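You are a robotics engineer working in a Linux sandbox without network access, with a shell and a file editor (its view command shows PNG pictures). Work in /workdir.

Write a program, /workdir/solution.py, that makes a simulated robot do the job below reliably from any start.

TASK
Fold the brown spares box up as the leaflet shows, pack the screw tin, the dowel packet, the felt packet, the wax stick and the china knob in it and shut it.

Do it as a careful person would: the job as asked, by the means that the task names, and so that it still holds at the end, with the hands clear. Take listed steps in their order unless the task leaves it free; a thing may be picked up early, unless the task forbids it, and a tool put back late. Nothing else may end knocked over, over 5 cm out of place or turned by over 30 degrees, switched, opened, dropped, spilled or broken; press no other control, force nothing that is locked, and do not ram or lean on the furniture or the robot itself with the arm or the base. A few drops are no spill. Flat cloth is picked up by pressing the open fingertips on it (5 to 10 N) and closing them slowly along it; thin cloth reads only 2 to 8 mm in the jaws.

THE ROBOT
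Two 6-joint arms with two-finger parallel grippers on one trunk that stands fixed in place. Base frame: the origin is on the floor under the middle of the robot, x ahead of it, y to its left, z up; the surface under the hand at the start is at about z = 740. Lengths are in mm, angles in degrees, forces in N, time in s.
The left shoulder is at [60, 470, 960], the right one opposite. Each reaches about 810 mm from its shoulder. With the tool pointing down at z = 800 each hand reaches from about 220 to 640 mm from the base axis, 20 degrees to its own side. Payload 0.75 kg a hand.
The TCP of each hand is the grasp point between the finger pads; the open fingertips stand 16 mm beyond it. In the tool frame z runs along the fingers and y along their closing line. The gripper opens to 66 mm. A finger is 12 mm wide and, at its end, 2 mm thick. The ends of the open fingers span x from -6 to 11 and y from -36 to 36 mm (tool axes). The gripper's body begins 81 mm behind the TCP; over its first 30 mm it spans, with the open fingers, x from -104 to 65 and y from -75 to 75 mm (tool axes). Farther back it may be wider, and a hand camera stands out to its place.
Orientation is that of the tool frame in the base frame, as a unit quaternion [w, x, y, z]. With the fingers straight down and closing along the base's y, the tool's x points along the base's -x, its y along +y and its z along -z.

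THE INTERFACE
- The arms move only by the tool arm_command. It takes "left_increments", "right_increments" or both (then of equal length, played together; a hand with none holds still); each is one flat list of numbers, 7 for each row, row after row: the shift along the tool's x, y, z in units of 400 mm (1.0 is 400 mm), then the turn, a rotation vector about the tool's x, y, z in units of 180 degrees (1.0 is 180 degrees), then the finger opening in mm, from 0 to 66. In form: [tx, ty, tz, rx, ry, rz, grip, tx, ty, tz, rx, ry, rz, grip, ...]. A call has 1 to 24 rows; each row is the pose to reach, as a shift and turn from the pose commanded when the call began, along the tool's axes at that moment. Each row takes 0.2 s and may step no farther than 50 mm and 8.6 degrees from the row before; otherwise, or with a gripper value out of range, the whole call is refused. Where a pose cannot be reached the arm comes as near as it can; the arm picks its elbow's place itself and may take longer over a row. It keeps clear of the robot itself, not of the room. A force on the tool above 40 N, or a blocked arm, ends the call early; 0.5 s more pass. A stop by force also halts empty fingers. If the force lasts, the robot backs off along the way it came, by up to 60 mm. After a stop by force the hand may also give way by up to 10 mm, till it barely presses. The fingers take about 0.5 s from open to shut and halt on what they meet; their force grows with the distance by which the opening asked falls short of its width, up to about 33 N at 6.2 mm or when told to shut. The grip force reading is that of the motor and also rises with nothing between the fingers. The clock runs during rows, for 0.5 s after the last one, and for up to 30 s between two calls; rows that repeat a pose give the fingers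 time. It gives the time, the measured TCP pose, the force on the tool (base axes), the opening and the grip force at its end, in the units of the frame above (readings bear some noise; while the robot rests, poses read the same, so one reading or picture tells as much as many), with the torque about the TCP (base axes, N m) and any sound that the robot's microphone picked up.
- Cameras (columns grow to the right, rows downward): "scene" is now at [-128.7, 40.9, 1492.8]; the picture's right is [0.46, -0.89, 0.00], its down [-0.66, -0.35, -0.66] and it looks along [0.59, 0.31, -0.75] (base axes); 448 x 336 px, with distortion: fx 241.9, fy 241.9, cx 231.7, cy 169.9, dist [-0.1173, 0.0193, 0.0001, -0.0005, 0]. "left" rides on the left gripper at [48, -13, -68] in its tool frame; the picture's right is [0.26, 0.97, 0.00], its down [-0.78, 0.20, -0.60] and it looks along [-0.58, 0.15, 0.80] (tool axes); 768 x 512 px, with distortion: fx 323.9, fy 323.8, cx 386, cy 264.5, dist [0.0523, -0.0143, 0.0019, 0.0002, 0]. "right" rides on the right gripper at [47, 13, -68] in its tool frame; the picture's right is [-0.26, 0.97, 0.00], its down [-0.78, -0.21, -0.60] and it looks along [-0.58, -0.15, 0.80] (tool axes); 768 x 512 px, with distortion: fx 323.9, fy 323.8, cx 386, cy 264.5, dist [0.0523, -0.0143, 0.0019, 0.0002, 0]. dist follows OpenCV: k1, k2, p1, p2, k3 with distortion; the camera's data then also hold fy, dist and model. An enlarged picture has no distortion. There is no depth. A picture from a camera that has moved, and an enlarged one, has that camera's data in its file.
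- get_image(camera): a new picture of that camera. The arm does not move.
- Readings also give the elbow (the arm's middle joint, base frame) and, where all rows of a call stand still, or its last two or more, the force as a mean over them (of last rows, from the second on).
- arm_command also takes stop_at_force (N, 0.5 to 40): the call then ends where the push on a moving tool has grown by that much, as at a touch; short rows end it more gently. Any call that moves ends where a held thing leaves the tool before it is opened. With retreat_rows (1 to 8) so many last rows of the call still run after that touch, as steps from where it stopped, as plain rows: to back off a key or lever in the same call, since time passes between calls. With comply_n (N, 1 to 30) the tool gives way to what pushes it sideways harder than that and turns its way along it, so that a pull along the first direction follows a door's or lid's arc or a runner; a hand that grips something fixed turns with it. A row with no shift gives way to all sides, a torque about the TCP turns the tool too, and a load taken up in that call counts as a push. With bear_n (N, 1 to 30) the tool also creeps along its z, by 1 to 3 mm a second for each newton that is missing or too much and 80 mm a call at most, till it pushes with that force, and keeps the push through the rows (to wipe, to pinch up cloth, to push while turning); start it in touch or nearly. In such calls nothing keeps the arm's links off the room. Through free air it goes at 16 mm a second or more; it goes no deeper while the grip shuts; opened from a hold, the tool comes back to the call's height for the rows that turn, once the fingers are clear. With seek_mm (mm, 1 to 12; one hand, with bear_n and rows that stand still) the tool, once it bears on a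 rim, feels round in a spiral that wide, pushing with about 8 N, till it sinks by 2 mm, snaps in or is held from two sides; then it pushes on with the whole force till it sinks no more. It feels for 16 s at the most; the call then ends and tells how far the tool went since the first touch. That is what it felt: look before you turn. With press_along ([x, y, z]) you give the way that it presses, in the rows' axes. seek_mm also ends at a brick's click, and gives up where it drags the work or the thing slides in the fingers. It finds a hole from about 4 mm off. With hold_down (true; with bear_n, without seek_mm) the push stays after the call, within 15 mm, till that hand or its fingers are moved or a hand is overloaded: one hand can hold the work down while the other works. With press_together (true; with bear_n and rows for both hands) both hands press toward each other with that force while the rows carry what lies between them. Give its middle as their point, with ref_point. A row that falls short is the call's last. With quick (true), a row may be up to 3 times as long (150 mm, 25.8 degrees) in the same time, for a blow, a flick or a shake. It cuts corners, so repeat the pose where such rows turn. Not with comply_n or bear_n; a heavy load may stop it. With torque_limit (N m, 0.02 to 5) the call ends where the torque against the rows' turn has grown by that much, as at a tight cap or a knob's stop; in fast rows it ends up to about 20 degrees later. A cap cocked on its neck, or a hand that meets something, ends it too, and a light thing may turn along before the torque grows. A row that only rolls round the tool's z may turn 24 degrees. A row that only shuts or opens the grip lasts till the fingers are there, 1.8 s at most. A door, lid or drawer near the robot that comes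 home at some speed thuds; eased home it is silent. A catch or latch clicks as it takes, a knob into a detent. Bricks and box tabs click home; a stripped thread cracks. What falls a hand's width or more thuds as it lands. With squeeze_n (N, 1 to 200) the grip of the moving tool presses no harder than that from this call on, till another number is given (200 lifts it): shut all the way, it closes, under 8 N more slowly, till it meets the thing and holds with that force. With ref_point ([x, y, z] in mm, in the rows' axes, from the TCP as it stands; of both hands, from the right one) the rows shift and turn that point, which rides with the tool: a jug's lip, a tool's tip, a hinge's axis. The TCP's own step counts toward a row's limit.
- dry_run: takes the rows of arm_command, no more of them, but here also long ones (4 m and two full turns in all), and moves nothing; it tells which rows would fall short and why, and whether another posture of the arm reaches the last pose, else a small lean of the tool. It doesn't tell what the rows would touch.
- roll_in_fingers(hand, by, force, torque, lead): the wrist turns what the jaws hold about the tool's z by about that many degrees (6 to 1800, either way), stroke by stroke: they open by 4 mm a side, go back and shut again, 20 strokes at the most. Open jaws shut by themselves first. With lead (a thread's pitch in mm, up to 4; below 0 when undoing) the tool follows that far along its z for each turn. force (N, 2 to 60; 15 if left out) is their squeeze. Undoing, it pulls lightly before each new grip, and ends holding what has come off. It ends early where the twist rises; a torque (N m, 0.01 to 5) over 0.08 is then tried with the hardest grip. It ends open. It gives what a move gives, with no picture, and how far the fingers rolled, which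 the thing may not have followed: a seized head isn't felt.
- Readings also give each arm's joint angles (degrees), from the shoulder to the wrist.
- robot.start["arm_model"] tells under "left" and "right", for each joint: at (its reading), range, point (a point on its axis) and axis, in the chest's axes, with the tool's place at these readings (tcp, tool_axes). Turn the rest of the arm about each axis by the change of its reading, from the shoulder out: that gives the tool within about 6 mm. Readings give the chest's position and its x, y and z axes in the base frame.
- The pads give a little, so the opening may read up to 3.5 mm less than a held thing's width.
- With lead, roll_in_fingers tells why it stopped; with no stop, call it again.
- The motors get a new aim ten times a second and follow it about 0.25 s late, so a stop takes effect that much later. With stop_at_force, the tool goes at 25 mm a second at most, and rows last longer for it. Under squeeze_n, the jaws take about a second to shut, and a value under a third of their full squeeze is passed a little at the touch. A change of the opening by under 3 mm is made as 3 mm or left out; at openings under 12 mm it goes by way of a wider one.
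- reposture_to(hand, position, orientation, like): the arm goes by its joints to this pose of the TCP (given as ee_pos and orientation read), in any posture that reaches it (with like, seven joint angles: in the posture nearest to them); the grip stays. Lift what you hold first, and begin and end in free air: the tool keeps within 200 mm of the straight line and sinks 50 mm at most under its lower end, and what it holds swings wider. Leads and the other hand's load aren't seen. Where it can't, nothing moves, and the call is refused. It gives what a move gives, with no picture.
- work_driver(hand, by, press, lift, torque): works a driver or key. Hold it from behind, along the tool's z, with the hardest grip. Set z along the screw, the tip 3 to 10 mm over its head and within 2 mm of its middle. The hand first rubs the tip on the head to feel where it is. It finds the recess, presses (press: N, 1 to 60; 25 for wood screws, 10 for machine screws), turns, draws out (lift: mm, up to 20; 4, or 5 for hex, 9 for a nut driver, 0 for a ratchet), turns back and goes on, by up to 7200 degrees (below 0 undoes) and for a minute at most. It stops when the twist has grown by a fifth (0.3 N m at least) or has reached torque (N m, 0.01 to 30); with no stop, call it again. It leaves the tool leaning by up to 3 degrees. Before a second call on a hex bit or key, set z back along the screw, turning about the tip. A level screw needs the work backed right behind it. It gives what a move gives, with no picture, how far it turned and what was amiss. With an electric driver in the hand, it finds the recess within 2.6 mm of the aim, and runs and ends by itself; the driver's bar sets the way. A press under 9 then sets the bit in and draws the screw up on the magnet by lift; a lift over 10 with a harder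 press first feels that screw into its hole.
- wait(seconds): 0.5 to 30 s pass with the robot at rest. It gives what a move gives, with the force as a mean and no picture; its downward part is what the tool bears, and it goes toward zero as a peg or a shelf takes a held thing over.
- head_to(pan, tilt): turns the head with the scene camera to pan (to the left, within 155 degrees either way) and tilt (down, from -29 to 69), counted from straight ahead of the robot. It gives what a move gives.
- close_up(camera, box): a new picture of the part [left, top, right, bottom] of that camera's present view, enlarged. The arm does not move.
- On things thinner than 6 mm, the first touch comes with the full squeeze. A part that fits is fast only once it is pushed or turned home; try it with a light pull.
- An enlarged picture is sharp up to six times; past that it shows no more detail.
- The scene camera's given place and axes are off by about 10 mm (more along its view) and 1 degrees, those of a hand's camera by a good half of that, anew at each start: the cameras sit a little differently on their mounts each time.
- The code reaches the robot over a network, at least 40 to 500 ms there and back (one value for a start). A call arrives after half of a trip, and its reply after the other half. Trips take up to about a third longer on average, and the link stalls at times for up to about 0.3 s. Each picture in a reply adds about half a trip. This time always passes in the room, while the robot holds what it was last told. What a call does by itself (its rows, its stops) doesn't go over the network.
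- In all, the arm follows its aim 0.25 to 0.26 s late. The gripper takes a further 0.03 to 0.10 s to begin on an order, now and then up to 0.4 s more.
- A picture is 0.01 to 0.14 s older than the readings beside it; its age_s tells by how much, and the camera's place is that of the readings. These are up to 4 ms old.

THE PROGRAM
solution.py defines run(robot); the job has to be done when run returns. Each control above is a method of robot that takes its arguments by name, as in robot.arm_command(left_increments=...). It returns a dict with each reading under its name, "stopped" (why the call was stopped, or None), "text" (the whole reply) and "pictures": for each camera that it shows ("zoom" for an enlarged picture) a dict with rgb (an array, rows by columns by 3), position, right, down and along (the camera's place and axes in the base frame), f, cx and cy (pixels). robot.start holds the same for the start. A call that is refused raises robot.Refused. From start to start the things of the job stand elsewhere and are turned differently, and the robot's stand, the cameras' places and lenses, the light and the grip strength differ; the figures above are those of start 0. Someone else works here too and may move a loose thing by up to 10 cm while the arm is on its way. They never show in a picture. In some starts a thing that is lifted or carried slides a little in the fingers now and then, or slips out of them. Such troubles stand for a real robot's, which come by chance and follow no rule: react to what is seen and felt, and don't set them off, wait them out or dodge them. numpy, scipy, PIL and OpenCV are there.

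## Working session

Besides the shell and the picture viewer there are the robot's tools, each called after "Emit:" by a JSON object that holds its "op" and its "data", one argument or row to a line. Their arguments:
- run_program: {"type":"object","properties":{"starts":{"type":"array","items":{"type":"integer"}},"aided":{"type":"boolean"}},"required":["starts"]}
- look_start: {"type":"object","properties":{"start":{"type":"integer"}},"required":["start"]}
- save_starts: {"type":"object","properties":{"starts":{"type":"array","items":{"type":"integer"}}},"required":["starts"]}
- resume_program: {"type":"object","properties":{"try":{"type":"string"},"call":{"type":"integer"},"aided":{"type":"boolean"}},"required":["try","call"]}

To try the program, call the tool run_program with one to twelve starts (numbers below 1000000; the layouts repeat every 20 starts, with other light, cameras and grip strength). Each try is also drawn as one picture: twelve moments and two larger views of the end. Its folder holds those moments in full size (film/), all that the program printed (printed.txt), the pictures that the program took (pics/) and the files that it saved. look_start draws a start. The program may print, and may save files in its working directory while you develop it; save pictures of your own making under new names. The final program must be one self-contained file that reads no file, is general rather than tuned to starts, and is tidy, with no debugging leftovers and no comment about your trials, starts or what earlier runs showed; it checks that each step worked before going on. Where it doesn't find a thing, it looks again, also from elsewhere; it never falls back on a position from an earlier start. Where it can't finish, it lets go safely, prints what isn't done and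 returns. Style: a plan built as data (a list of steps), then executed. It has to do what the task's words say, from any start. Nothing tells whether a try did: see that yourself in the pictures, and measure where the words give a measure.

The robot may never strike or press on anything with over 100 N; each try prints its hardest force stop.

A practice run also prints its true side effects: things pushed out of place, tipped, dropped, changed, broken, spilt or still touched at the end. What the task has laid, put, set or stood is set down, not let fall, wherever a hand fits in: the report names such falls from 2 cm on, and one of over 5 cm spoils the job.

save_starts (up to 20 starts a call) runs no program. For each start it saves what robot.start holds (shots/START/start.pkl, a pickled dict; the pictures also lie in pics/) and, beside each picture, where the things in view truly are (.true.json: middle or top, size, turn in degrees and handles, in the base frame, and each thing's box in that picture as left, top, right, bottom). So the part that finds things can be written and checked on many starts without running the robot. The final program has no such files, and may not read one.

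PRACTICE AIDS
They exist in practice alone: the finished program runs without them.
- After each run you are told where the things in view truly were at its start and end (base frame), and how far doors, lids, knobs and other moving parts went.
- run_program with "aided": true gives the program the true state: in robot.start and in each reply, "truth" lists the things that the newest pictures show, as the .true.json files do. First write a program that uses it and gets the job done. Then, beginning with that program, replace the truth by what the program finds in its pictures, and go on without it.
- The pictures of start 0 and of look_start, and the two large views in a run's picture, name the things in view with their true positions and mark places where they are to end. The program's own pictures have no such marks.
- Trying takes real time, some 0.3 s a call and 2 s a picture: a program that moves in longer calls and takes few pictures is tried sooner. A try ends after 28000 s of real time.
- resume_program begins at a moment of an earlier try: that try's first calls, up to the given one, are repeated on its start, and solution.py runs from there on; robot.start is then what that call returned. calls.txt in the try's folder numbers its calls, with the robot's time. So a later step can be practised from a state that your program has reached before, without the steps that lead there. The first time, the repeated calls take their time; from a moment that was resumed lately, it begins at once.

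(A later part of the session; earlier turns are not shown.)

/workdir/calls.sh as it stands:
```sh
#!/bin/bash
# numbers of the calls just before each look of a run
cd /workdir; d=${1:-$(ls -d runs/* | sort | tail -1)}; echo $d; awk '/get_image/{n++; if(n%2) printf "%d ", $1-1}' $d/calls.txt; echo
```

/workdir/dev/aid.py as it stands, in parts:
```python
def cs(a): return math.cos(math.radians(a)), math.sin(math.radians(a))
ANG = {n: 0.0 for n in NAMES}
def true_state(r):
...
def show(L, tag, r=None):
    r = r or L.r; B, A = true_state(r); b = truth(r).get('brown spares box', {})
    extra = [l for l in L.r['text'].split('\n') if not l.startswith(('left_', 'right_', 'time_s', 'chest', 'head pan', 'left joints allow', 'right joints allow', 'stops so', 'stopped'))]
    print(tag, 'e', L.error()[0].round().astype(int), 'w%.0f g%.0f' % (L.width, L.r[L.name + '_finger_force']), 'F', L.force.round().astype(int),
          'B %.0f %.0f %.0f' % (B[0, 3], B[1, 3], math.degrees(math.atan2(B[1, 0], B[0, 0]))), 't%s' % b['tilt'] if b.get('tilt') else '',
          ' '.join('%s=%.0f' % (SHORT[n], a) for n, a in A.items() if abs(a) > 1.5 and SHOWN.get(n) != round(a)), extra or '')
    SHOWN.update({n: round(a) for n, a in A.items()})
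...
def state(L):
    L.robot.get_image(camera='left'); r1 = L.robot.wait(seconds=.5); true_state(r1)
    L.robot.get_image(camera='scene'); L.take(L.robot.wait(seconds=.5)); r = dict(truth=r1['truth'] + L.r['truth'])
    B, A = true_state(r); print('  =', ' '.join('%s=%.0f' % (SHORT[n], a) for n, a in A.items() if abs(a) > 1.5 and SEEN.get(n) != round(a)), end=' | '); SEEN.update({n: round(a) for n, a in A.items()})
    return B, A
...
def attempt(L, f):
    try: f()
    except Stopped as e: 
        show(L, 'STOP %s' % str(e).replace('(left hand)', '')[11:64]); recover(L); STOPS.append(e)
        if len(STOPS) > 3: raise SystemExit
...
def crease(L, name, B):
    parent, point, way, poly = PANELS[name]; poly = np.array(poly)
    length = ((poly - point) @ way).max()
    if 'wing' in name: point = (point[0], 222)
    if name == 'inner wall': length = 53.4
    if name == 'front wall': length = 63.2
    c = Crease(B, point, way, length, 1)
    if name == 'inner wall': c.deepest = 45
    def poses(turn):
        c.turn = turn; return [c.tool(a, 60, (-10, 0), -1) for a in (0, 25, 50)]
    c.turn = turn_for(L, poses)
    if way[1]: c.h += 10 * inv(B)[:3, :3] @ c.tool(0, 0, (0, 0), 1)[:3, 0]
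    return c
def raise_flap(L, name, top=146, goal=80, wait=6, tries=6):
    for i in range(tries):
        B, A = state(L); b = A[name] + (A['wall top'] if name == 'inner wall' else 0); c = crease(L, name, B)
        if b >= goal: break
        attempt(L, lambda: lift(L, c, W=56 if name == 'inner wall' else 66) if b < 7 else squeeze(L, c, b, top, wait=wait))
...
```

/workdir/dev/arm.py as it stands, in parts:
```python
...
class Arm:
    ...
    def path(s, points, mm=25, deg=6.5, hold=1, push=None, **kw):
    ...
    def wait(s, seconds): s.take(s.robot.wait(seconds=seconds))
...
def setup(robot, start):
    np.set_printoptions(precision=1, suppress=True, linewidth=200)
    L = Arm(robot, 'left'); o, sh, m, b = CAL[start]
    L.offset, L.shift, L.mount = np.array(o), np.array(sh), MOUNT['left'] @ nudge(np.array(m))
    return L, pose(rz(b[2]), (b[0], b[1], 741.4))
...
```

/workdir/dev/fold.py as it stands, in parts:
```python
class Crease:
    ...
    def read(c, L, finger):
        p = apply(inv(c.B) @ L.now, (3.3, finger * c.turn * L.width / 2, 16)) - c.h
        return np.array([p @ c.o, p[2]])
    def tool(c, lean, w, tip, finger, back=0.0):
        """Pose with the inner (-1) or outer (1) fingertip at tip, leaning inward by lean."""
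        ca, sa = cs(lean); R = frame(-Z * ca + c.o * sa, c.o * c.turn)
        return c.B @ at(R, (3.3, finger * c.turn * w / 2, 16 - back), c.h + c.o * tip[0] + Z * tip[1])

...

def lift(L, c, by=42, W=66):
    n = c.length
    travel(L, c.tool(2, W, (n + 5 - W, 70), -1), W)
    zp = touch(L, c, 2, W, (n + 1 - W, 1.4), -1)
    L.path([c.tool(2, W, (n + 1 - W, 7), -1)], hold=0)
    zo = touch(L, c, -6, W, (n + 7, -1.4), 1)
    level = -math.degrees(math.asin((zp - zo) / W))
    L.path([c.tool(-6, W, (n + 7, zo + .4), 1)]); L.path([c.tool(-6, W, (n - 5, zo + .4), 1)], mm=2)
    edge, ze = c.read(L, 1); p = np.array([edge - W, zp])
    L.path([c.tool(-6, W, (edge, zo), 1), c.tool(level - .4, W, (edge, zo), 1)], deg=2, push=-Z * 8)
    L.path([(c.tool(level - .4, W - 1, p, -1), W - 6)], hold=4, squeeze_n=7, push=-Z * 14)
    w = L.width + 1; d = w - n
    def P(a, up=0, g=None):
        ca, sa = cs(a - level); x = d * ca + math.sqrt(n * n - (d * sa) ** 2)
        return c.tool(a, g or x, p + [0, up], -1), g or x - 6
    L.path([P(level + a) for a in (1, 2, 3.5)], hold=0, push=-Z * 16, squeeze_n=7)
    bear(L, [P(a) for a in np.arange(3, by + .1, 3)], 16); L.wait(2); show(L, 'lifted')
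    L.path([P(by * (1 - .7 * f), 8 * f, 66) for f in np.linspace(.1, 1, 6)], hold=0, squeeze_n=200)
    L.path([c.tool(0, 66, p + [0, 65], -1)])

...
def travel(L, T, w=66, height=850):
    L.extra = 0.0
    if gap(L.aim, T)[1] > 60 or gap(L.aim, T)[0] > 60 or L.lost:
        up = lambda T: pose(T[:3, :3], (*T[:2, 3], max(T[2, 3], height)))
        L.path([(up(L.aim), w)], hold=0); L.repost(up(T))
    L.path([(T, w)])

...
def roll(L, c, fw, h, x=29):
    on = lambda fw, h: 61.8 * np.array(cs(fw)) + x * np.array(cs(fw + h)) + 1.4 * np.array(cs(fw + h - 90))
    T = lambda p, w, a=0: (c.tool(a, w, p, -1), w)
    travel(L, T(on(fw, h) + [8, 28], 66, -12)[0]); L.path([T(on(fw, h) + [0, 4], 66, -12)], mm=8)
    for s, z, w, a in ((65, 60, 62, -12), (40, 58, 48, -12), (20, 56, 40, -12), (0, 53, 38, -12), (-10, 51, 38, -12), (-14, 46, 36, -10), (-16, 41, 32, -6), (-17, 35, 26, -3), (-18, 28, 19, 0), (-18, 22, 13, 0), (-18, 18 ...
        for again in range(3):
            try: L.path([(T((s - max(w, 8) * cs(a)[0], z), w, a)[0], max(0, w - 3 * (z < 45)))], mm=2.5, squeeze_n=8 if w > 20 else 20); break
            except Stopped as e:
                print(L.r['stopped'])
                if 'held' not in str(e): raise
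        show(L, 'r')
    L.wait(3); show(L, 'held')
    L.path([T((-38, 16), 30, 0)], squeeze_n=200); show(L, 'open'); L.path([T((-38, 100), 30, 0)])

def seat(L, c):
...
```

View /workdir/v/leaf.png

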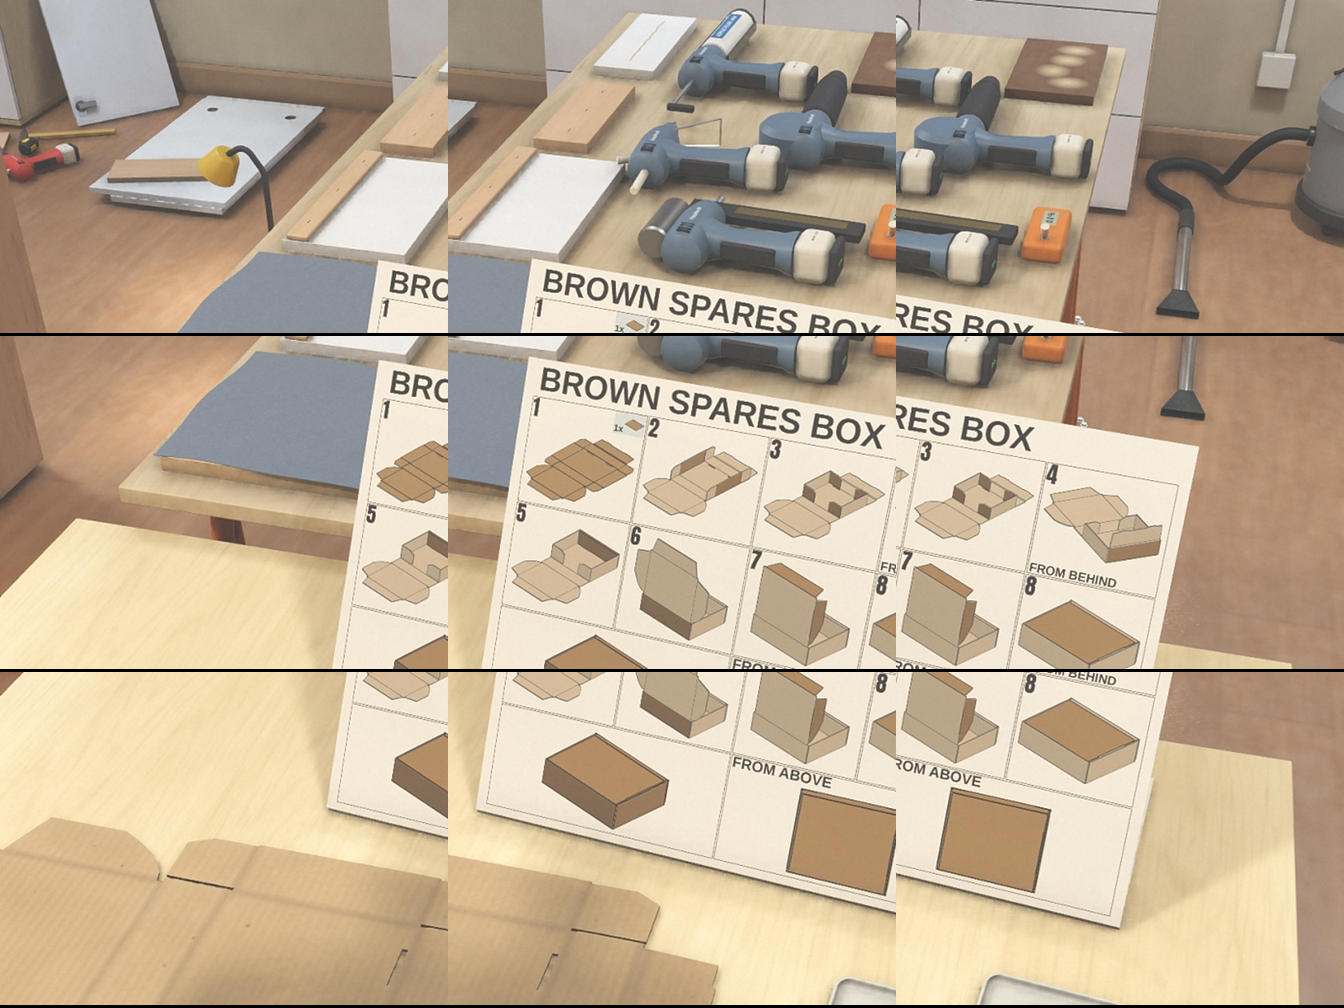

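```bash
cd /workdir && python3 - <<'E'
s=open('dev/fold.py').read()
s=s.replace("""    L.wait(3); show(L, 'held')
    L.path([T((-38, 16), 30, 0)], squeeze_n=200); show(L, 'open'); L.path([T((-38, 100), 30, 0)])
""","")
s=s.replace("        show(L, 'r')\n","        if z < 30: show(L, 'r')\n")
open('dev/fold.py','w').write(s)
E
cat > dev/e1.py <<'E'
def run(robot):
    L,B=setup(robot,1); L.lost=True; ANG['front wall']=50
    B,A=state(L); c=crease(L,'front wall',B)
    roll(L,c,A['front wall'],A['wall top']+A['inner wall'])
    p=c.read(L,1); print(p)
    T=lambda a,dz=0:(c.tool(a,8,p+[0,dz-2],1),0)
    def go(pts,tag,**kw):
        try: L.path(pts,deg=2,mm=2,hold=3,**kw)
        except Stopped as e: print(e)
        show(L,tag)
    for i in range(3):
        go([T(0)],'loose',squeeze_n=5); go([T(-8)],'-8',squeeze_n=5); go([T(-8)],'tight',squeeze_n=200); go([T(2)],'2'); go([T(12)],'12')
    go([T(0)],'0')
    L.path([(T(0)[0],30)]); show(L,'open')
E
./b.sh base.py kin.py vis.py box.py arm.py aid.py fold.py e1.py
```

```text
(no output)
```

Emit:
{"op": "resume_program", "data": {
  "try": "048_start1",
  "call": 463,
  "aided": true
}}

```text
start 1: the program ran to its end; ended at 803 s after 37 calls; force stops 0; side effects: spares inner is still touched; picture: runs/052_start1/film.png
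truly, at the start (base frame, mm): brown spares box middle [451.0, 396.0, 741.0], turned 6.0 degrees; screw tin middle [453.0, 96.0, 753.0], turned -96.0 degrees; brown spares box inside top [451.0, 397.0, 743.0], turned 6.0 degrees; dowel packet middle [359.0, 80.0, 753.0], turned -90.0 degrees; felt packet middle [442.0, 12.0, 752.0], turned -104.0 degrees; wax stick middle [347.0, -35.0, 752.0], turned -101.0 degrees; china knob middle [437.0, -66.0, 756.0], turned -96.0 degrees; flat grey tray middle [399.0, 18.0, 745.0], turned -96.0 degrees; brown spares box inner wall middle [469.0, 226.0, 741.0], turned to -0.0 degrees (shut 90.0, open 0.0); brown spares box left front ear middle [339.0, 276.0, 741.0], turned to -0.0 degrees (shut 90.0, open 0.0); brown spares box wall top middle [466.0, 256.0, 741.0], turned to -0.0 degrees (shut 90.0, open 0.0); brown spares box left side middle [328.0, 383.0, 741.0], turned to 0.0 degrees (shut 90.0, open 0.0); brown spares box front wall middle [463.0, 287.0, 741.0], turned to -0.0 degrees (shut 90.0, open 0.0); brown spares box left back ear middle [317.0, 490.0, 741.0], turned to 0.0 degrees (shut 90.0, open 0.0)
truly, at the end (base frame, mm): brown spares box middle [469.0, 468.0, 742.0], turned -10.0 degrees; screw tin middle [453.0, 96.0, 753.0], turned -96.0 degrees; brown spares box inside top [469.0, 469.0, 743.0], turned -10.0 degrees; dowel packet middle [359.0, 80.0, 753.0], turned -90.0 degrees; felt packet middle [442.0, 12.0, 752.0], turned -104.0 degrees; wax stick middle [347.0, -35.0, 752.0], turned -101.0 degrees; china knob middle [437.0, -66.0, 756.0], turned -96.0 degrees; brown spares box inner wall middle [458.0, 403.0, 778.0], turned to 109.4 degrees (shut 90.0, open 0.0); brown spares box wall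 top middle [455.0, 388.0, 799.0], turned to 43.1 degrees (shut 90.0, open 0.0); brown spares box front wall middle [455.0, 386.0, 769.0], turned to 88.0 degrees (shut 90.0, open 0.0); brown spares box left side middle [374.0, 484.0, 769.0], turned to 90.5 degrees (shut 90.0, open 0.0); brown spares box right side middle [564.0, 451.0, 769.0], turned to 90.3 degrees (shut 90.0, open 0.0); brown spares box left back ear middle [416.0, 559.0, 769.0], turned to 85.0 degrees (shut 90.0, open 0.0); brown spares box right back ear middle [549.0, 538.0, 769.0], turned to 80.1 degrees (shut 90.0, open 0.0); brown spares box back wall middle [487.0, 575.0, 742.0], turned to -0.1 degrees (shut 90.0, open 0.0); flat grey tray middle [399.0, 18.0, 745.0], turned -96.0 degrees
truly, parts that move: brown spares box inner wall turns from 90 (shut) to 0 (open) degrees: -0 at the start, -0 to 138 on the way, 109.4 at the end; brown spares box left front ear turns from 90 (shut) to 0 (open) degrees: -0 at the start, -0 to 111.3 on the way, 89.5 at the end; brown spares box wall top turns from 90 (shut) to 0 (open) degrees: -0 at the start, -0 to 60.1 on the way, 43.1 at the end; brown spares box left side turns from 90 (shut) to 0 (open) degrees: 0 at the start, 0 to 90.6 on the way, 90.5 at the end; brown spares box front wall turns from 90 (shut) to 0 (open) degrees: -0 at the start, -0 to 88 on the way, 88 at the end; brown spares box left back ear turns from 90 (shut) to 0 (open) degrees: 0 at the start, 0 to 85.1 on the way, 85 at the end; brown spares box right front ear turns from 90 (shut) to 0 (open) degrees: 80.5 at the start, 80.5 to 80.5 on the way, 80.5 at the end; brown spares box right side turns from 90 (shut) to 0 (open) degrees: 78.9 at the start, 78.9 to 90.6 on the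 way, 90.3 at the end
  = ls=77 rs=79 lfe=83 lbe=85 rbe=80 fw=50 iw=84 | r e [3 3 7] w18 g7 F [-3  2 15] B 473 473 -10  ls=90 rs=90 lfe=90 lbe=85 rbe=80 fw=91 wt=15 iw=138 
r e [ 5  5 12] w16 g16 F [-5  6 22] B 474 472 -10  fw=90 wt=22 iw=136 
r e [ 6  4 11] w12 g21 F [-4  6 21] B 475 471 -9  fw=91 wt=42 iw=129 
r e [ 5 -1 12] w9 g21 F [-5  0 19] B 475 471 -9  wt=53 iw=124 
[-21.5  27.8]
loose e [2 1 1] w10 g5 F [-2 -1 -2] B 472 472 -10  wt=54 iw=122 
-8 e [ 2 -1  0] w11 g7 F [-3  0  0] B 471 470 -10 t1 fw=90 wt=52 
tight e [ 1 -1  0] w8 g22 F [-3  1  1] B 471 473 -10 t6 fw=85 wt=58 iw=121 
2 e [0 0 1] w8 g21 F [ 3  0 -1] B 470 472 -10  fw=91 wt=60 iw=120 
12 e [ 2 -1  3] w10 g22 F [-4 -1  6] B 471 472 -10 t1  
loose e [ 1 -1  0] w10 g3 F [ 4  0 -2] B 470 471 -10  wt=56 iw=121 
-8 e [ 0 -1  0] w11 g6 F [-2  1  0] B 470 470 -10 t1 fw=90 wt=54 iw=122 
tight e [ 0 -1  0] w8 g22 F [-3  1  0] B 470 473 -10 t6 ls=91 fw=85 wt=59 iw=121 bw=-2 
2 e [ 1 -1  1] w8 g21 F [ 3  0 -2] B 471 472 -10  fw=91 wt=60 iw=120 
12 e [2 0 4] w10 g22 F [-5 -1  5] B 471 472 -10 t1 rs=91 fw=92 
loose e [-1  0  0] w10 g3 F [ 0  0 -2] B 469 472 -10  rs=90 fw=91 wt=58 
-8 e [1 0 0] w10 g6 F [-2  1  1] B 471 471 -10 t1 ls=90 fw=88 wt=55 iw=121 
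tight e [ 1 -1  0] w8 g22 F [-3  2 -1] B 470 474 -10 t6 ls=91 rs=91 fw=85 wt=59 iw=120 
2 e [1 0 0] w8 g22 F [ 2 -1  0] B 471 473 -10  fw=90 wt=60 
12 e [ 3 -1  3] w10 g22 F [-4  0  5] B 472 473 -10 t1 fw=91 iw=119 
0 e [0 0 0] w8 g22 F [ 3  1 -2] B 469 473 -10  rs=90 fw=90 wt=59 iw=120 
open e [1 0 0] w30 g0 F [ 2  0 -1] B 469 468 -10  ls=90 fw=88 wt=43 iw=110
```

```bash
cd /workdir && ./calls.sh runs/048_start1; cat runs/048_start1/printed.txt | cut -c1-220 | head -60
```

```text
runs/048_start1
0 25 41 58 75 91 117 134 154 168 188 211 232 255 259 282 301 324 328 353 369 387 404 408 431 447 463 467 
  =  | lifted e [-5  0 -1] w56 g5 F [-8 -1 19] B 455 396 6  ls=49 
  = ls=24 | sq80 e [-1  0  1] w52 g4 F [-7 -1 23] B 463 398 7  ls=79 
  = ls=42 | sq121 e [-5  1 -1] w22 g0 F [-9 -1 23] B 466 399 7  ls=123 
  = ls=68 | sq150 e [-6 -1  0] w22 g0 F [-12  -1  24] B 473 400 8  ls=144 lfe=-23 lbe=-23 
  = ls=84 lfe=-9 lbe=-9 | sq150 e [-4  0  0] w29 g1 F [-7  0 22] B 477 400 8  ls=149 lfe=-38 lbe=-38 
  = ls=89 lfe=-18 lbe=-18 | lifted e [0 0 0] w56 g5 F [ 8  0 14] B 473 400 8  ls=88 rs=48 lfe=-18 lbe=-18 
  = ls=88 rs=24 | sq80 e [-1  0  1] w52 g3 F [ 8  1 18] B 465 400 7  rs=81 
  = rs=44 | sq149 e [0 1 2] w14 g8 F [ 9 -1 20] B 457 400 7  rs=143 rfe=-18 rbe=-18 
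  = rs=84 rfe=-3 rbe=-3 | STOP row 14 : the held thing left the tool; the commanded  e [0 0 0] w29 g3 F [1 0 6] B 451 400 7  rfe=-17 rbe=-17 
  = rs=85 rfe=-4 rbe=-4 | sq150 e [-1  0  0] w27 g4 F [ 7  2 16] B 428 398 5  rs=146 rfe=-26 rbe=-4 
  = rs=86 rfe=-9 rbe=-9 | ear135 e [-4 -6  0] w66 g0 F [-6 -4 22] B 475 414 -9  ls=92 rs=86 lfe=72 rfe=-9 rbe=-9 
  = ls=89 lfe=40 | ear150 e [1 2 0] w37 g0 F [ 0  1 20] B 477 420 -9  ls=82 lfe=140 
  = ls=74 lfe=83 lbe=-16 | ear141 e [-1 -2  0] w64 g0 F [ 1 -3 20] B 474 422 -10  ls=75 rs=83 lfe=83 rfe=139 lbe=-16 
  = ls=75 rs=80 rfe=80 |   =  | ear126 e [-3  1 -1] w64 g0 F [-1  2 25] B 469 427 -9  ls=91 rs=80 rfe=80 lbe=132 
  = ls=86 lbe=78 | ear148 e [-1  1  0] w24 g0 F [-1  0 21] B 468 426 -9  ls=83 lbe=144 
  = ls=76 lfe=82 lbe=86 | ear138 e [-2  2 -1] w64 g0 F [ 3  2 21] B 465 425 -9  ls=76 rs=82 lfe=82 lbe=85 rbe=137 
  = rs=79 lbe=85 rbe=80 |   =  | lifted e [-1 -3  1] w51 g6 F [ 0 -4 16] B 464 425 -9  rs=79 rbe=80 wt=8 iw=36 
  = iw=15 | sq69 e [ 0 -2  1] w55 g4 F [ 1 -6 20] B 465 430 -9  iw=60 
  = iw=30 | sq121 e [-1  0  0] w19 g0 F [ 0 -5 20] B 464 433 -9  wt=10 iw=114 
  = iw=64 | sq145 e [-1  0  0] w21 g0 F [ 0 -4 20] B 464 434 -9  wt=9 iw=145 
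  = iw=85 |   =  | lifted e [-2 -1  0] w60 g8 F [-2 -2 17] B 465 440 -10  fw=43 wt=3 iw=91 
  = fw=20 | sq68 e [ 0 -1  1] w58 g4 F [-1 -3 21] B 465 442 -10  lfe=83 rfe=84 fw=68 iw=85 
  = lfe=83 fw=36 | sq86 e [-1  0  0] w48 g0 F [-3 -3 21] B 467 448 -10  ls=77 lfe=92 rfe=90 fw=90 iw=84 
  = ls=77 rfe=90 fw=50 iw=84 |   =  | 
```

```bash
cd /workdir && cat > dev/e1.py <<'E'
def run(robot):
    L,B=setup(robot,1); L.lost=True; ANG['front wall']=50
    B,A=state(L); c=crease(L,'front wall',B)
    roll(L,c,A['front wall'],A['wall top']+A['inner wall'])
    p=c.read(L,1); print(p)
    T=lambda a,z,g=0:(c.tool(a,8,(p[0],z),1),g)
    def go(pts,tag,**kw):
        try: L.path(pts,deg=2,mm=2,hold=3,**kw)
        except Stopped as e: print(e)
        show(L,tag+' z%.0f'%c.read(L,-1)[1])
    for z in (44,51,55):
        go([T(0,p[1])],'loose',squeeze_n=3); go([T(-3,z)],'up',squeeze_n=4); go([T(-3,z)],'tight',squeeze_n=200)
        go([T(3,z-3)],'push',push=-Z*20); go([T(10,z-5)],'push',push=-Z*22); p[1]=c.read(L,1)[1]
    go([T(0,p[1])],'0')
    L.path([T(0,p[1],30)]); show(L,'open')
E
./b.sh base.py kin.py vis.py box.py arm.py aid.py fold.py e1.py
```

```text
(no output)
```

Emit:
{"op": "resume_program", "data": {
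  "try": "048_start1",
  "call": 463,
  "aided": true
}}

```text
start 1: the program ran to its end; ended at 805 s after 37 calls; force stops 0; side effects: spares inner is still touched; picture: runs/053_start1/film.png
truly, at the start (base frame, mm): brown spares box middle [451.0, 396.0, 741.0], turned 6.0 degrees; screw tin middle [453.0, 96.0, 753.0], turned -96.0 degrees; brown spares box inside top [451.0, 397.0, 743.0], turned 6.0 degrees; dowel packet middle [359.0, 80.0, 753.0], turned -90.0 degrees; felt packet middle [442.0, 12.0, 752.0], turned -104.0 degrees; wax stick middle [347.0, -35.0, 752.0], turned -101.0 degrees; china knob middle [437.0, -66.0, 756.0], turned -96.0 degrees; flat grey tray middle [399.0, 18.0, 745.0], turned -96.0 degrees; brown spares box inner wall middle [469.0, 226.0, 741.0], turned to -0.0 degrees (shut 90.0, open 0.0); brown spares box left front ear middle [339.0, 276.0, 741.0], turned to -0.0 degrees (shut 90.0, open 0.0); brown spares box wall top middle [466.0, 256.0, 741.0], turned to -0.0 degrees (shut 90.0, open 0.0); brown spares box left side middle [328.0, 383.0, 741.0], turned to 0.0 degrees (shut 90.0, open 0.0); brown spares box front wall middle [463.0, 287.0, 741.0], turned to -0.0 degrees (shut 90.0, open 0.0); brown spares box left back ear middle [317.0, 490.0, 741.0], turned to 0.0 degrees (shut 90.0, open 0.0)
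truly, at the end (base frame, mm): brown spares box middle [466.0, 465.0, 741.0], turned -10.0 degrees; screw tin middle [453.0, 96.0, 753.0], turned -96.0 degrees; brown spares box inside top [467.0, 466.0, 743.0], turned -10.0 degrees; dowel packet middle [359.0, 80.0, 753.0], turned -90.0 degrees; felt packet middle [442.0, 12.0, 752.0], turned -104.0 degrees; wax stick middle [347.0, -35.0, 752.0], turned -101.0 degrees; china knob middle [437.0, -66.0, 756.0], turned -96.0 degrees; brown spares box inner wall middle [455.0, 402.0, 782.0], turned to 104.4 degrees (shut 90.0, open 0.0); brown spares box wall top middle [452.0, 383.0, 799.0], turned to 37.7 degrees (shut 90.0, open 0.0); brown spares box front wall middle [452.0, 383.0, 769.0], turned to 86.2 degrees (shut 90.0, open 0.0); brown spares box left side middle [372.0, 482.0, 769.0], turned to 90.4 degrees (shut 90.0, open 0.0); brown spares box right side middle [561.0, 448.0, 769.0], turned to 90.2 degrees (shut 90.0, open 0.0); brown spares box left back ear middle [415.0, 556.0, 769.0], turned to 85.0 degrees (shut 90.0, open 0.0); brown spares box right back ear middle [547.0, 535.0, 769.0], turned to 80.1 degrees (shut 90.0, open 0.0); brown spares box back wall middle [486.0, 572.0, 742.0], turned to 0.0 degrees (shut 90.0, open 0.0); flat grey tray middle [399.0, 18.0, 745.0], turned -96.0 degrees
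truly, parts that move: brown spares box inner wall turns from 90 (shut) to 0 (open) degrees: -0 at the start, -0 to 138.7 on the way, 104.4 at the end; brown spares box left front ear turns from 90 (shut) to 0 (open) degrees: -0 at the start, -0 to 110.4 on the way, 89.4 at the end; brown spares box wall top turns from 90 (shut) to 0 (open) degrees: -0 at the start, -0 to 60.1 on the way, 37.7 at the end; brown spares box left side turns from 90 (shut) to 0 (open) degrees: 0 at the start, 0 to 90.7 on the way, 90.4 at the end; brown spares box front wall turns from 90 (shut) to 0 (open) degrees: -0 at the start, -0 to 86.2 on the way, 86.2 at the end; brown spares box left back ear turns from 90 (shut) to 0 (open) degrees: 0 at the start, 0 to 85.1 on the way, 85 at the end; brown spares box right front ear turns from 90 (shut) to 0 (open) degrees: 80.5 at the start, 80.5 to 80.5 on the way, 80.5 at the end; brown spares box right side turns from 90 (shut) to 0 (open) degrees: 78.9 at the start, 78.9 to 90.6 on the way, 90.2 at the end
  = ls=77 rs=79 lfe=83 lbe=85 rbe=80 fw=50 iw=84 | r e [3 2 7] w18 g9 F [-3  2 14] B 473 471 -10  ls=90 rs=90 lfe=90 lbe=85 rbe=80 fw=91 wt=13 iw=139 
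r e [ 4  4 11] w16 g22 F [-5  5 21] B 473 471 -10  fw=90 wt=22 iw=136 
r e [ 5  4 13] w14 g15 F [-6  6 22] B 474 470 -10  fw=91 wt=35 iw=131 
r e [ 5 -2 11] w10 g22 F [-3 -2 17] B 474 470 -10  wt=48 iw=126 
[-20.1  27.1]
loose z27 e [ 0 -1  0] w13 g4 F [-1  0 -1] B 470 467 -10 t1 wt=46 iw=125 
up z44 e [ 0  0 -1] w13 g5 F [-1  0 -1] B 470 467 -10 t3 fw=92 wt=44 iw=126 
tight z45 e [1 0 0] w10 g20 F [0 0 0] B 471 470 -10 t1 fw=88 wt=52 iw=124 bw=-2 
push z31 e [ -8   2 -10] w8 g18 F [ 2 -1  1] B 461 472 -10 t2 fw=91 wt=58 iw=122 
push z26 e [ -9   2 -12] w10 g20 F [-1 -1  4] B 461 473 -10 t1 ls=91 wt=59 iw=120 
loose z25 e [-3  0 -3] w10 g4 F [-2  1  1] B 465 470 -9  wt=57 
up z50 e [ 1  0 -1] w11 g5 F [ 1  1 -3] B 470 469 -10 t3 ls=90 wt=54 iw=122 
tight z51 e [1 0 0] w8 g22 F [ 0  0 -3] B 471 471 -9 t1 ls=91 fw=88 wt=58 iw=121 bw=-2 
push z37 e [ -7   2 -11] w8 g22 F [0 0 2] B 462 471 -10 t4 rs=91 fw=92 wt=60 iw=120 bw=2 
push z34 e [ -8   3 -11] w9 g22 F [-1 -2  3] B 462 472 -11 t4 fw=93 bw=4 
loose z32 e [-4  1 -4] w10 g5 F [-2  0  0] B 465 470 -10 t2 fw=91 wt=58 
up z55 e [0 0 0] w11 g6 F [ 0  0 -3] B 469 468 -10 t4 rs=90 wt=55 iw=121 
tight z56 e [ 1 -1  1] w8 g22 F [ 0  0 -3] B 471 470 -10 t1 rs=91 fw=87 wt=59 iw=120 bw=-2 
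push z40 e [ -6   3 -11] w8 g22 F [1 0 0] B 463 472 -10 t4 fw=92 wt=60 
push z36 e [ -7   3 -12] w8 g22 F [-2  1  2] B 463 472 -10 t5 fw=94 iw=119 bw=5 
0 z34 e [-3  0 -3] w8 g22 F [-1 -1  1] B 468 471 -10 t1 fw=89 wt=59 iw=120 
open e [-2  1 -3] w30 g0 F [0 2 2] B 466 465 -10  ls=90 rs=90 lfe=89 fw=86 wt=38 iw=104
```

```bash
cd /workdir && python3 - <<'E'
s=open('dev/fold.py').read()
s=s.replace("def lift(L, c, by=42, W=66):","def lift(L, c, by=42, W=66, press=16):")
s=s.replace("hold=0, push=-Z * 16, squeeze_n=7)","hold=0, push=-Z * press, squeeze_n=7)")
s=s.replace("np.arange(3, by + .1, 3)], 16)","np.arange(3, by + .1, 3)], press)")
open('dev/fold.py','w').write(s)
s=open('dev/aid.py').read()
s=s.replace("    if name == 'front wall': length = 63.2\n","    if name == 'wall top': length = 60.2\n    if name == 'front wall': length = 56.4 + 6.8 * cs(ANG['wall top'])[0]\n")
open('dev/aid.py','w').write(s)
E
cat > dev/e1.py <<'E'
def run(robot):
    L,B=setup(robot,1); L.lost=True
    B,A=state(L); c=crease(L,'wall top',B); attempt(L,lambda:lift(L,c,by=18))
    B,A=state(L); c=crease(L,'inner wall',B); attempt(L,lambda:lift(L,c,W=56,press=24))
    raise_flap(L,'inner wall',top=150,goal=80,tries=4)
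    state(L)
E
./b.sh base.py kin.py vis.py box.py arm.py aid.py fold.py e1.py
```

```text
(no output)
```

Emit:
{"op": "resume_program", "data": {
  "try": "048_start1",
  "call": 324,
  "aided": true
}}

```text
start 1: the program ran to its end; ended at 687 s after 104 calls; force stops 0; side effects: none; picture: runs/054_start1/film.png
truly, at the start (base frame, mm): brown spares box middle [451.0, 396.0, 741.0], turned 6.0 degrees; screw tin middle [453.0, 96.0, 753.0], turned -96.0 degrees; brown spares box inside top [451.0, 397.0, 743.0], turned 6.0 degrees; dowel packet middle [359.0, 80.0, 753.0], turned -90.0 degrees; felt packet middle [442.0, 12.0, 752.0], turned -104.0 degrees; wax stick middle [347.0, -35.0, 752.0], turned -101.0 degrees; china knob middle [437.0, -66.0, 756.0], turned -96.0 degrees; flat grey tray middle [399.0, 18.0, 745.0], turned -96.0 degrees; brown spares box inner wall middle [469.0, 226.0, 741.0], turned to -0.0 degrees (shut 90.0, open 0.0); brown spares box left front ear middle [339.0, 276.0, 741.0], turned to -0.0 degrees (shut 90.0, open 0.0); brown spares box wall top middle [466.0, 256.0, 741.0], turned to -0.0 degrees (shut 90.0, open 0.0); brown spares box left side middle [328.0, 383.0, 741.0], turned to 0.0 degrees (shut 90.0, open 0.0); brown spares box front wall middle [463.0, 287.0, 741.0], turned to -0.0 degrees (shut 90.0, open 0.0); brown spares box left back ear middle [317.0, 490.0, 741.0], turned to 0.0 degrees (shut 90.0, open 0.0)
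truly, at the end (base frame, mm): brown spares box middle [466.0, 442.0, 742.0], turned -10.0 degrees; screw tin middle [453.0, 96.0, 753.0], turned -96.0 degrees; brown spares box inside top [466.0, 444.0, 743.0], turned -10.0 degrees; dowel packet middle [359.0, 80.0, 753.0], turned -90.0 degrees; felt packet middle [442.0, 12.0, 752.0], turned -104.0 degrees; wax stick middle [347.0, -35.0, 752.0], turned -101.0 degrees; china knob middle [437.0, -66.0, 756.0], turned -96.0 degrees; brown spares box inner wall middle [441.0, 301.0, 769.0], turned to 88.8 degrees (shut 90.0, open 0.0); brown spares box wall top middle [441.0, 304.0, 742.0], turned to 1.0 degrees (shut 90.0, open 0.0); brown spares box front wall middle [447.0, 334.0, 742.0], turned to 0.0 degrees (shut 90.0, open 0.0); brown spares box left front ear middle [378.0, 374.0, 775.0], turned to 82.5 degrees (shut 90.0, open 0.0); brown spares box right front ear middle [524.0, 347.0, 774.0], turned to 80.3 degrees (shut 90.0, open 0.0); brown spares box left side middle [364.0, 460.0, 768.0], turned to 76.5 degrees (shut 90.0, open 0.0); brown spares box right side middle [566.0, 424.0, 769.0], turned to 78.9 degrees (shut 90.0, open 0.0); brown spares box left back ear middle [407.0, 534.0, 775.0], turned to 85.2 degrees (shut 90.0, open 0.0); brown spares box right back ear middle [553.0, 511.0, 774.0], turned to 80.3 degrees (shut 90.0, open 0.0)
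truly, parts that move: brown spares box inner wall turns from 90 (shut) to 0 (open) degrees: -0 at the start, -0.1 to 150.3 on the way, 88.8 at the end; brown spares box left front ear turns from 90 (shut) to 0 (open) degrees: -0 at the start, -37.9 to 141.2 on the way, 82.5 at the end; brown spares box wall top turns from 90 (shut) to 0 (open) degrees: -0 at the start, -0.1 to 12.2 on the way, 1 at the end; brown spares box left side turns from 90 (shut) to 0 (open) degrees: 0 at the start, 0 to 149.2 on the way, 76.5 at the end; brown spares box front wall turns from 90 (shut) to 0 (open) degrees: -0 at the start, -8.5 to 0.3 on the way, 0 at the end; brown spares box left back ear turns from 90 (shut) to 0 (open) degrees: 0 at the start, -37.9 to 143.9 on the way, 85.2 at the end; brown spares box back wall turns from 90 (shut) to 0 (open) degrees: -0 at the start, -0.7 to -0 on the way, -0 at the end; brown spares box left lid wing turns from 90 (shut) to 0 (open) degrees: 0 at the start, 0 to 0.2 on the way, 0.2 at the end
  = ls=76 rs=79 lbe=85 rbe=80 | lifted e [-2 -1  0] w62 g6 F [ 2 -4 16] B 464 426 -9  ls=76 rs=79 lfe=82 rfe=80 lbe=85 rbe=80 wt=12 iw=12 
  = lfe=82 rfe=80 | lifted e [-1 -1  0] w51 g6 F [ 1 -5 24] B 466 432 -10  wt=3 iw=41 
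  = iw=18 | sq73 e [-1 -3  1] w54 g4 F [-1 -6 19] B 466 437 -10  wt=7 iw=64 
  = iw=33 | sq122 e [-2  0  0] w19 g0 F [-4 -3 23] B 466 441 -10  wt=9 iw=117 
  = iw=65 | sq150 e [0 0 0] w18 g0 F [ 0 -2 21] B 466 441 -10  wt=8 iw=150 
  = iw=89 |   =  |
```

```bash
cd /workdir && sed -i 's/by=18/by=30/' dev/e1.py && ./b.sh base.py kin.py vis.py box.py arm.py aid.py fold.py e1.py
```

```text
(no output)
```

Emit:
{"op": "resume_program", "data": {
  "try": "048_start1",
  "call": 324,
  "aided": true
}}

```text
start 1: the program ran to its end; ended at 688 s after 106 calls; force stops 0; side effects: none; picture: runs/055_start1/film.png
truly, at the start (base frame, mm): brown spares box middle [451.0, 396.0, 741.0], turned 6.0 degrees; screw tin middle [453.0, 96.0, 753.0], turned -96.0 degrees; brown spares box inside top [451.0, 397.0, 743.0], turned 6.0 degrees; dowel packet middle [359.0, 80.0, 753.0], turned -90.0 degrees; felt packet middle [442.0, 12.0, 752.0], turned -104.0 degrees; wax stick middle [347.0, -35.0, 752.0], turned -101.0 degrees; china knob middle [437.0, -66.0, 756.0], turned -96.0 degrees; flat grey tray middle [399.0, 18.0, 745.0], turned -96.0 degrees; brown spares box inner wall middle [469.0, 226.0, 741.0], turned to -0.0 degrees (shut 90.0, open 0.0); brown spares box left front ear middle [339.0, 276.0, 741.0], turned to -0.0 degrees (shut 90.0, open 0.0); brown spares box wall top middle [466.0, 256.0, 741.0], turned to -0.0 degrees (shut 90.0, open 0.0); brown spares box left side middle [328.0, 383.0, 741.0], turned to 0.0 degrees (shut 90.0, open 0.0); brown spares box front wall middle [463.0, 287.0, 741.0], turned to -0.0 degrees (shut 90.0, open 0.0); brown spares box left back ear middle [317.0, 490.0, 741.0], turned to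 0.0 degrees (shut 90.0, open 0.0)
truly, at the end (base frame, mm): brown spares box middle [465.0, 440.0, 742.0], turned -10.0 degrees; screw tin middle [453.0, 96.0, 753.0], turned -96.0 degrees; brown spares box inside top [465.0, 442.0, 743.0], turned -10.0 degrees; dowel packet middle [359.0, 80.0, 753.0], turned -90.0 degrees; felt packet middle [442.0, 12.0, 752.0], turned -104.0 degrees; wax stick middle [347.0, -35.0, 752.0], turned -101.0 degrees; china knob middle [437.0, -66.0, 756.0], turned -96.0 degrees; brown spares box inner wall middle [440.0, 300.0, 770.0], turned to 83.0 degrees (shut 90.0, open 0.0); brown spares box wall top middle [441.0, 302.0, 742.0], turned to 9.2 degrees (shut 90.0, open 0.0); brown spares box front wall middle [446.0, 333.0, 741.0], turned to 0.0 degrees (shut 90.0, open 0.0); brown spares box left front ear middle [377.0, 372.0, 775.0], turned to 82.4 degrees (shut 90.0, open 0.0); brown spares box right front ear middle [523.0, 346.0, 774.0], turned to 80.3 degrees (shut 90.0, open 0.0); brown spares box left side middle [363.0, 458.0, 768.0], turned to 76.5 degrees (shut 90.0, open 0.0); brown spares box right side middle [565.0, 423.0, 769.0], turned to 78.9 degrees (shut 90.0, open 0.0); brown spares box left back ear middle [405.0, 533.0, 775.0], turned to 85.1 degrees (shut 90.0, open 0.0); brown spares box right back ear middle [551.0, 510.0, 774.0], turned to 80.3 degrees (shut 90.0, open 0.0)
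truly, parts that move: brown spares box inner wall turns from 90 (shut) to 0 (open) degrees: -0 at the start, -1.3 to 141 on the way, 83 at the end; brown spares box left front ear turns from 90 (shut) to 0 (open) degrees: -0 at the start, -0 to 82.5 on the way, 82.4 at the end; brown spares box wall top turns from 90 (shut) to 0 (open) degrees: -0 at the start, -0 to 21.6 on the way, 9.2 at the end; brown spares box left side turns from 90 (shut) to 0 (open) degrees: 0 at the start, 0 to 76.5 on the way, 76.5 at the end; brown spares box front wall turns from 90 (shut) to 0 (open) degrees: -0 at the start, -1.5 to -0 on the way, 0 at the end; brown spares box left back ear turns from 90 (shut) to 0 (open) degrees: 0 at the start, 0 to 85.3 on the way, 85.1 at the end; brown spares box right back ear turns from 90 (shut) to 0 (open) degrees: 80.5 at the start, 80.3 to 80.5 on the way, 80.3 at the end; brown spares box back wall turns from 90 (shut) to 0 (open) degrees: -0 at the start, -0 to -0 on the way, -0 at the end
  = ls=76 rs=79 lbe=85 rbe=80 | lifted e [-1 -2 -1] w60 g4 F [ 2 -4 17] B 464 425 -9  ls=76 rs=79 lfe=82 rfe=80 lbe=85 rbe=80 wt=22 iw=14 
  = lfe=82 rfe=80 wt=6 | lifted e [-1 -1  1] w52 g6 F [ 0 -5 23] B 463 431 -9  wt=15 iw=35 
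  = wt=5 iw=14 | sq75 e [-1 -3  1] w54 g6 F [-1 -5 19] B 463 435 -10  wt=16 iw=56 
  = wt=8 iw=28 | sq121 e [-3 -3  0] w20 g0 F [-3 -6 20] B 463 439 -10  wt=18 iw=107 
  = wt=9 iw=60 | sq149 e [-1 -1  0] w19 g0 F [ 0 -3 20] B 465 440 -10  wt=17 iw=141 
  = iw=83 |   =  |
```

```bash
cd /workdir && cat > dev/e1.py <<'E'
def run(robot):
    L,B=setup(robot,1); L.lost=True; ANG['front wall']=50
    B,A=state(L); c=crease(L,'front wall',B); fw=A['front wall']; h=A['wall top']+A['inner wall']; x=29
    on = lambda fw, h: 61.8 * np.array(cs(fw)) + x * np.array(cs(fw + h)) + 1.4 * np.array(cs(fw + h - 90))
    T = lambda p, w, a=0: (c.tool(a, w, p, -1), w)
    travel(L, T(on(fw, h) + [8, 28], 66, -12)[0]); L.path([T(on(fw, h) + [0, 4], 66, -12)], mm=8)
    def go(s,z,w,a,g=None,say=True,**kw):
        for again in range(3):
            try: L.path([(T((s - max(w, 8) * cs(a)[0], z), w, a)[0], w if g is None else g)], mm=2.5, **kw); break
            except Stopped as e:
                print(L.r['stopped'][:40])
                if 'held' not in str(e): raise
        Bn,_=true_state(L.r); d=(Bn[:3,3]-B[:3,3])@(B[:3,:3]@c.o)
        if say: show(L,'%s'%(c.read(L,-1)-[d,0]).round())
    for r in ((65, 60, 62, -12), (40, 58, 48, -12), (20, 56, 40, -12), (0, 53, 38, -12)): go(*r,say=False,squeeze_n=8)
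    for r in ((-10, 52, 38, -12),(-16,57,28,-12),(-17,58,20,-8),(-17,54,16,-5)): go(*r,squeeze_n=12)
    go(-17,50,12,-3,0,squeeze_n=13); go(-17,48,9,0,0,squeeze_n=13)
    for z in (46,42,36,28,18): go(-17,z,9,0,0,push=-Z*24)
    go(-17,18,30,0)
E
./b.sh base.py kin.py vis.py box.py arm.py aid.py fold.py e1.py
```

```text
(no output)
```

Emit:
{"op": "resume_program", "data": {
  "try": "048_start1",
  "call": 463,
  "aided": true
}}

```text
start 1: the program ran to its end; ended at 773 s after 24 calls; force stops 0; side effects: spares inner is still touched; picture: runs/056_start1/film.png
truly, at the start (base frame, mm): brown spares box middle [451.0, 396.0, 741.0], turned 6.0 degrees; screw tin middle [453.0, 96.0, 753.0], turned -96.0 degrees; brown spares box inside top [451.0, 397.0, 743.0], turned 6.0 degrees; dowel packet middle [359.0, 80.0, 753.0], turned -90.0 degrees; felt packet middle [442.0, 12.0, 752.0], turned -104.0 degrees; wax stick middle [347.0, -35.0, 752.0], turned -101.0 degrees; china knob middle [437.0, -66.0, 756.0], turned -96.0 degrees; flat grey tray middle [399.0, 18.0, 745.0], turned -96.0 degrees; brown spares box inner wall middle [469.0, 226.0, 741.0], turned to -0.0 degrees (shut 90.0, open 0.0); brown spares box left front ear middle [339.0, 276.0, 741.0], turned to -0.0 degrees (shut 90.0, open 0.0); brown spares box wall top middle [466.0, 256.0, 741.0], turned to -0.0 degrees (shut 90.0, open 0.0); brown spares box left side middle [328.0, 383.0, 741.0], turned to 0.0 degrees (shut 90.0, open 0.0); brown spares box front wall middle [463.0, 287.0, 741.0], turned to -0.0 degrees (shut 90.0, open 0.0); brown spares box left back ear middle [317.0, 490.0, 741.0], turned to 0.0 degrees (shut 90.0, open 0.0)
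truly, at the end (base frame, mm): brown spares box middle [485.0, 562.0, 742.0], turned -13.0 degrees; screw tin middle [453.0, 96.0, 753.0], turned -96.0 degrees; brown spares box inside top [486.0, 564.0, 743.0], turned -13.0 degrees; dowel packet middle [359.0, 80.0, 753.0], turned -90.0 degrees; felt packet middle [442.0, 12.0, 752.0], turned -104.0 degrees; wax stick middle [347.0, -35.0, 752.0], turned -101.0 degrees; china knob middle [437.0, -66.0, 756.0], turned -96.0 degrees; brown spares box wall top middle [456.0, 432.0, 769.0], turned to 1.5 degrees (shut 90.0, open 0.0); brown spares box inner wall middle [458.0, 440.0, 795.0], turned to 86.1 degrees (shut 90.0, open 0.0); brown spares box front wall middle [462.0, 459.0, 754.0], turned to 27.7 degrees (shut 90.0, open 0.0); brown spares box left front ear middle [399.0, 497.0, 772.0], turned to 82.3 degrees (shut 90.0, open 0.0); brown spares box left side middle [389.0, 584.0, 769.0], turned to 84.5 degrees (shut 90.0, open 0.0); brown spares box right side middle [582.0, 540.0, 769.0], turned to 85.2 degrees (shut 90.0, open 0.0); brown spares box left back ear middle [435.0, 656.0, 772.0], turned to 84.8 degrees (shut 90.0, open 0.0); brown spares box right back ear middle [572.0, 628.0, 771.0], turned to 80.0 degrees (shut 90.0, open 0.0); flat grey tray middle [399.0, 18.0, 745.0], turned -96.0 degrees
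truly, parts that move: brown spares box inner wall turns from 90 (shut) to 0 (open) degrees: -0 at the start, -0 to 116 on the way, 86.1 at the end; brown spares box left front ear turns from 90 (shut) to 0 (open) degrees: -0 at the start, -0 to 111.2 on the way, 82.3 at the end; brown spares box wall top turns from 90 (shut) to 0 (open) degrees: -0 at the start, -0 to 3.8 on the way, 1.5 at the end; brown spares box left side turns from 90 (shut) to 0 (open) degrees: 0 at the start, 0 to 84.5 on the way, 84.5 at the end; brown spares box front wall turns from 90 (shut) to 0 (open) degrees: -0 at the start, -0 to 49.9 on the way, 27.7 at the end; brown spares box left back ear turns from 90 (shut) to 0 (open) degrees: 0 at the start, 0 to 85.1 on the way, 84.8 at the end; brown spares box right front ear turns from 90 (shut) to 0 (open) degrees: 80.5 at the start, 80.5 to 80.5 on the way, 80.5 at the end; brown spares box right side turns from 90 (shut) to 0 (open) degrees: 78.9 at the start, 78.9 to 85.2 on the way, 85.2 at the end
  = ls=77 rs=79 lfe=83 lbe=85 rbe=80 fw=50 iw=84 | [-21.  59.] e [ 3 -2  7] w38 g1 F [ 3 -2  1] B 475 473 -10  ls=84 rs=84 lfe=87 lbe=85 rbe=80 fw=75 wt=3 iw=105 
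[-10.  59.] e [ 2 -1  2] w28 g1 F [ 0  0 -1] B 474 482 -10  fw=74 iw=106 
[ 5. 60.] e [ 2 -1  2] w19 g0 F [ 3 -1  1] B 476 490 -10  lfe=86 fw=66 
[12. 58.] e [ 1 -1  4] w16 g0 F [-2 -1 13] B 476 493 -10 t1 lfe=85 fw=61 iw=108 
[26. 52.] e [ 2 -3  3] w0 g1 F [-1 -2  6] B 477 495 -10  rs=85 lfe=83 fw=45 wt=4 iw=112 
[28. 51.] e [ 2 -3  3] w0 g2 F [ 1 -3  6] B 477 496 -10  fw=42 iw=113 
[45. 35.] e [ -7   0 -11] w0 g1 F [ 1 -1  4] B 477 515 -12  fw=19 iw=116 
[49. 31.] e [ -8   1 -11] w0 g1 F [ 1 -1  3] B 477 519 -13  fw=14 iw=115 
[60. 24.] e [ -9   2 -12] w0 g1 F [ 0 -1  2] B 480 531 -13  fw=20 iw=93 
[62. 17.] e [ -9   2 -12] w0 g1 F [0 0 2] B 480 533 -13  fw=25 iw=88 
[67.  6.] e [-10   2 -12] w0 g2 F [ 1 -1  2] B 481 538 -13  lfe=82 
[69.  6.] e [ -8   0 -12] w30 g0 F [ 0  0 -1] B 485 562 -13  fw=27 iw=86
```

```bash
cd /workdir && cat > dev/e1.py <<'E'
def run(robot):
    L,B=setup(robot,1); L.lost=True; ANG['front wall']=50
    B,A=state(L); c=crease(L,'front wall',B); fw=A['front wall']; h=A['wall top']+A['inner wall']; x=29
    on = lambda fw, h: 61.8 * np.array(cs(fw)) + x * np.array(cs(fw + h)) + 1.4 * np.array(cs(fw + h - 90))
    T = lambda p, a=0: (c.tool(a, 3.2, p, 1), 0)
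    travel(L, T(on(fw, h) + [8, 28], -15)[0],0); L.path([T(on(fw, h) + [0, 4], -15)], mm=8)
    def go(s,z,a,f=0,say=True):
        L.path([T((s,z),a)], mm=2.5, push=-Z*f)
        Bn,_=true_state(L.r); d=(Bn[:3,3]-B[:3,3])@(B[:3,:3]@c.o)
        if say: show(L,'%s'%(c.read(L,1)-[d,0]).round())
    for r in ((4,60,-20),(-10,57,-25),(-25,53,-30),(-40,49,-35),(-50,45,-35),(-57,42,-35),(-62,42,-35,10),(-66,41,-35,20),(-68,39,-35,28)): go(*r)
    L.wait(3); show(L,'held'); go(-68,90,-35); state(L)
E
./b.sh base.py kin.py vis.py box.py arm.py aid.py fold.py e1.py
```

```text
(no output)
```

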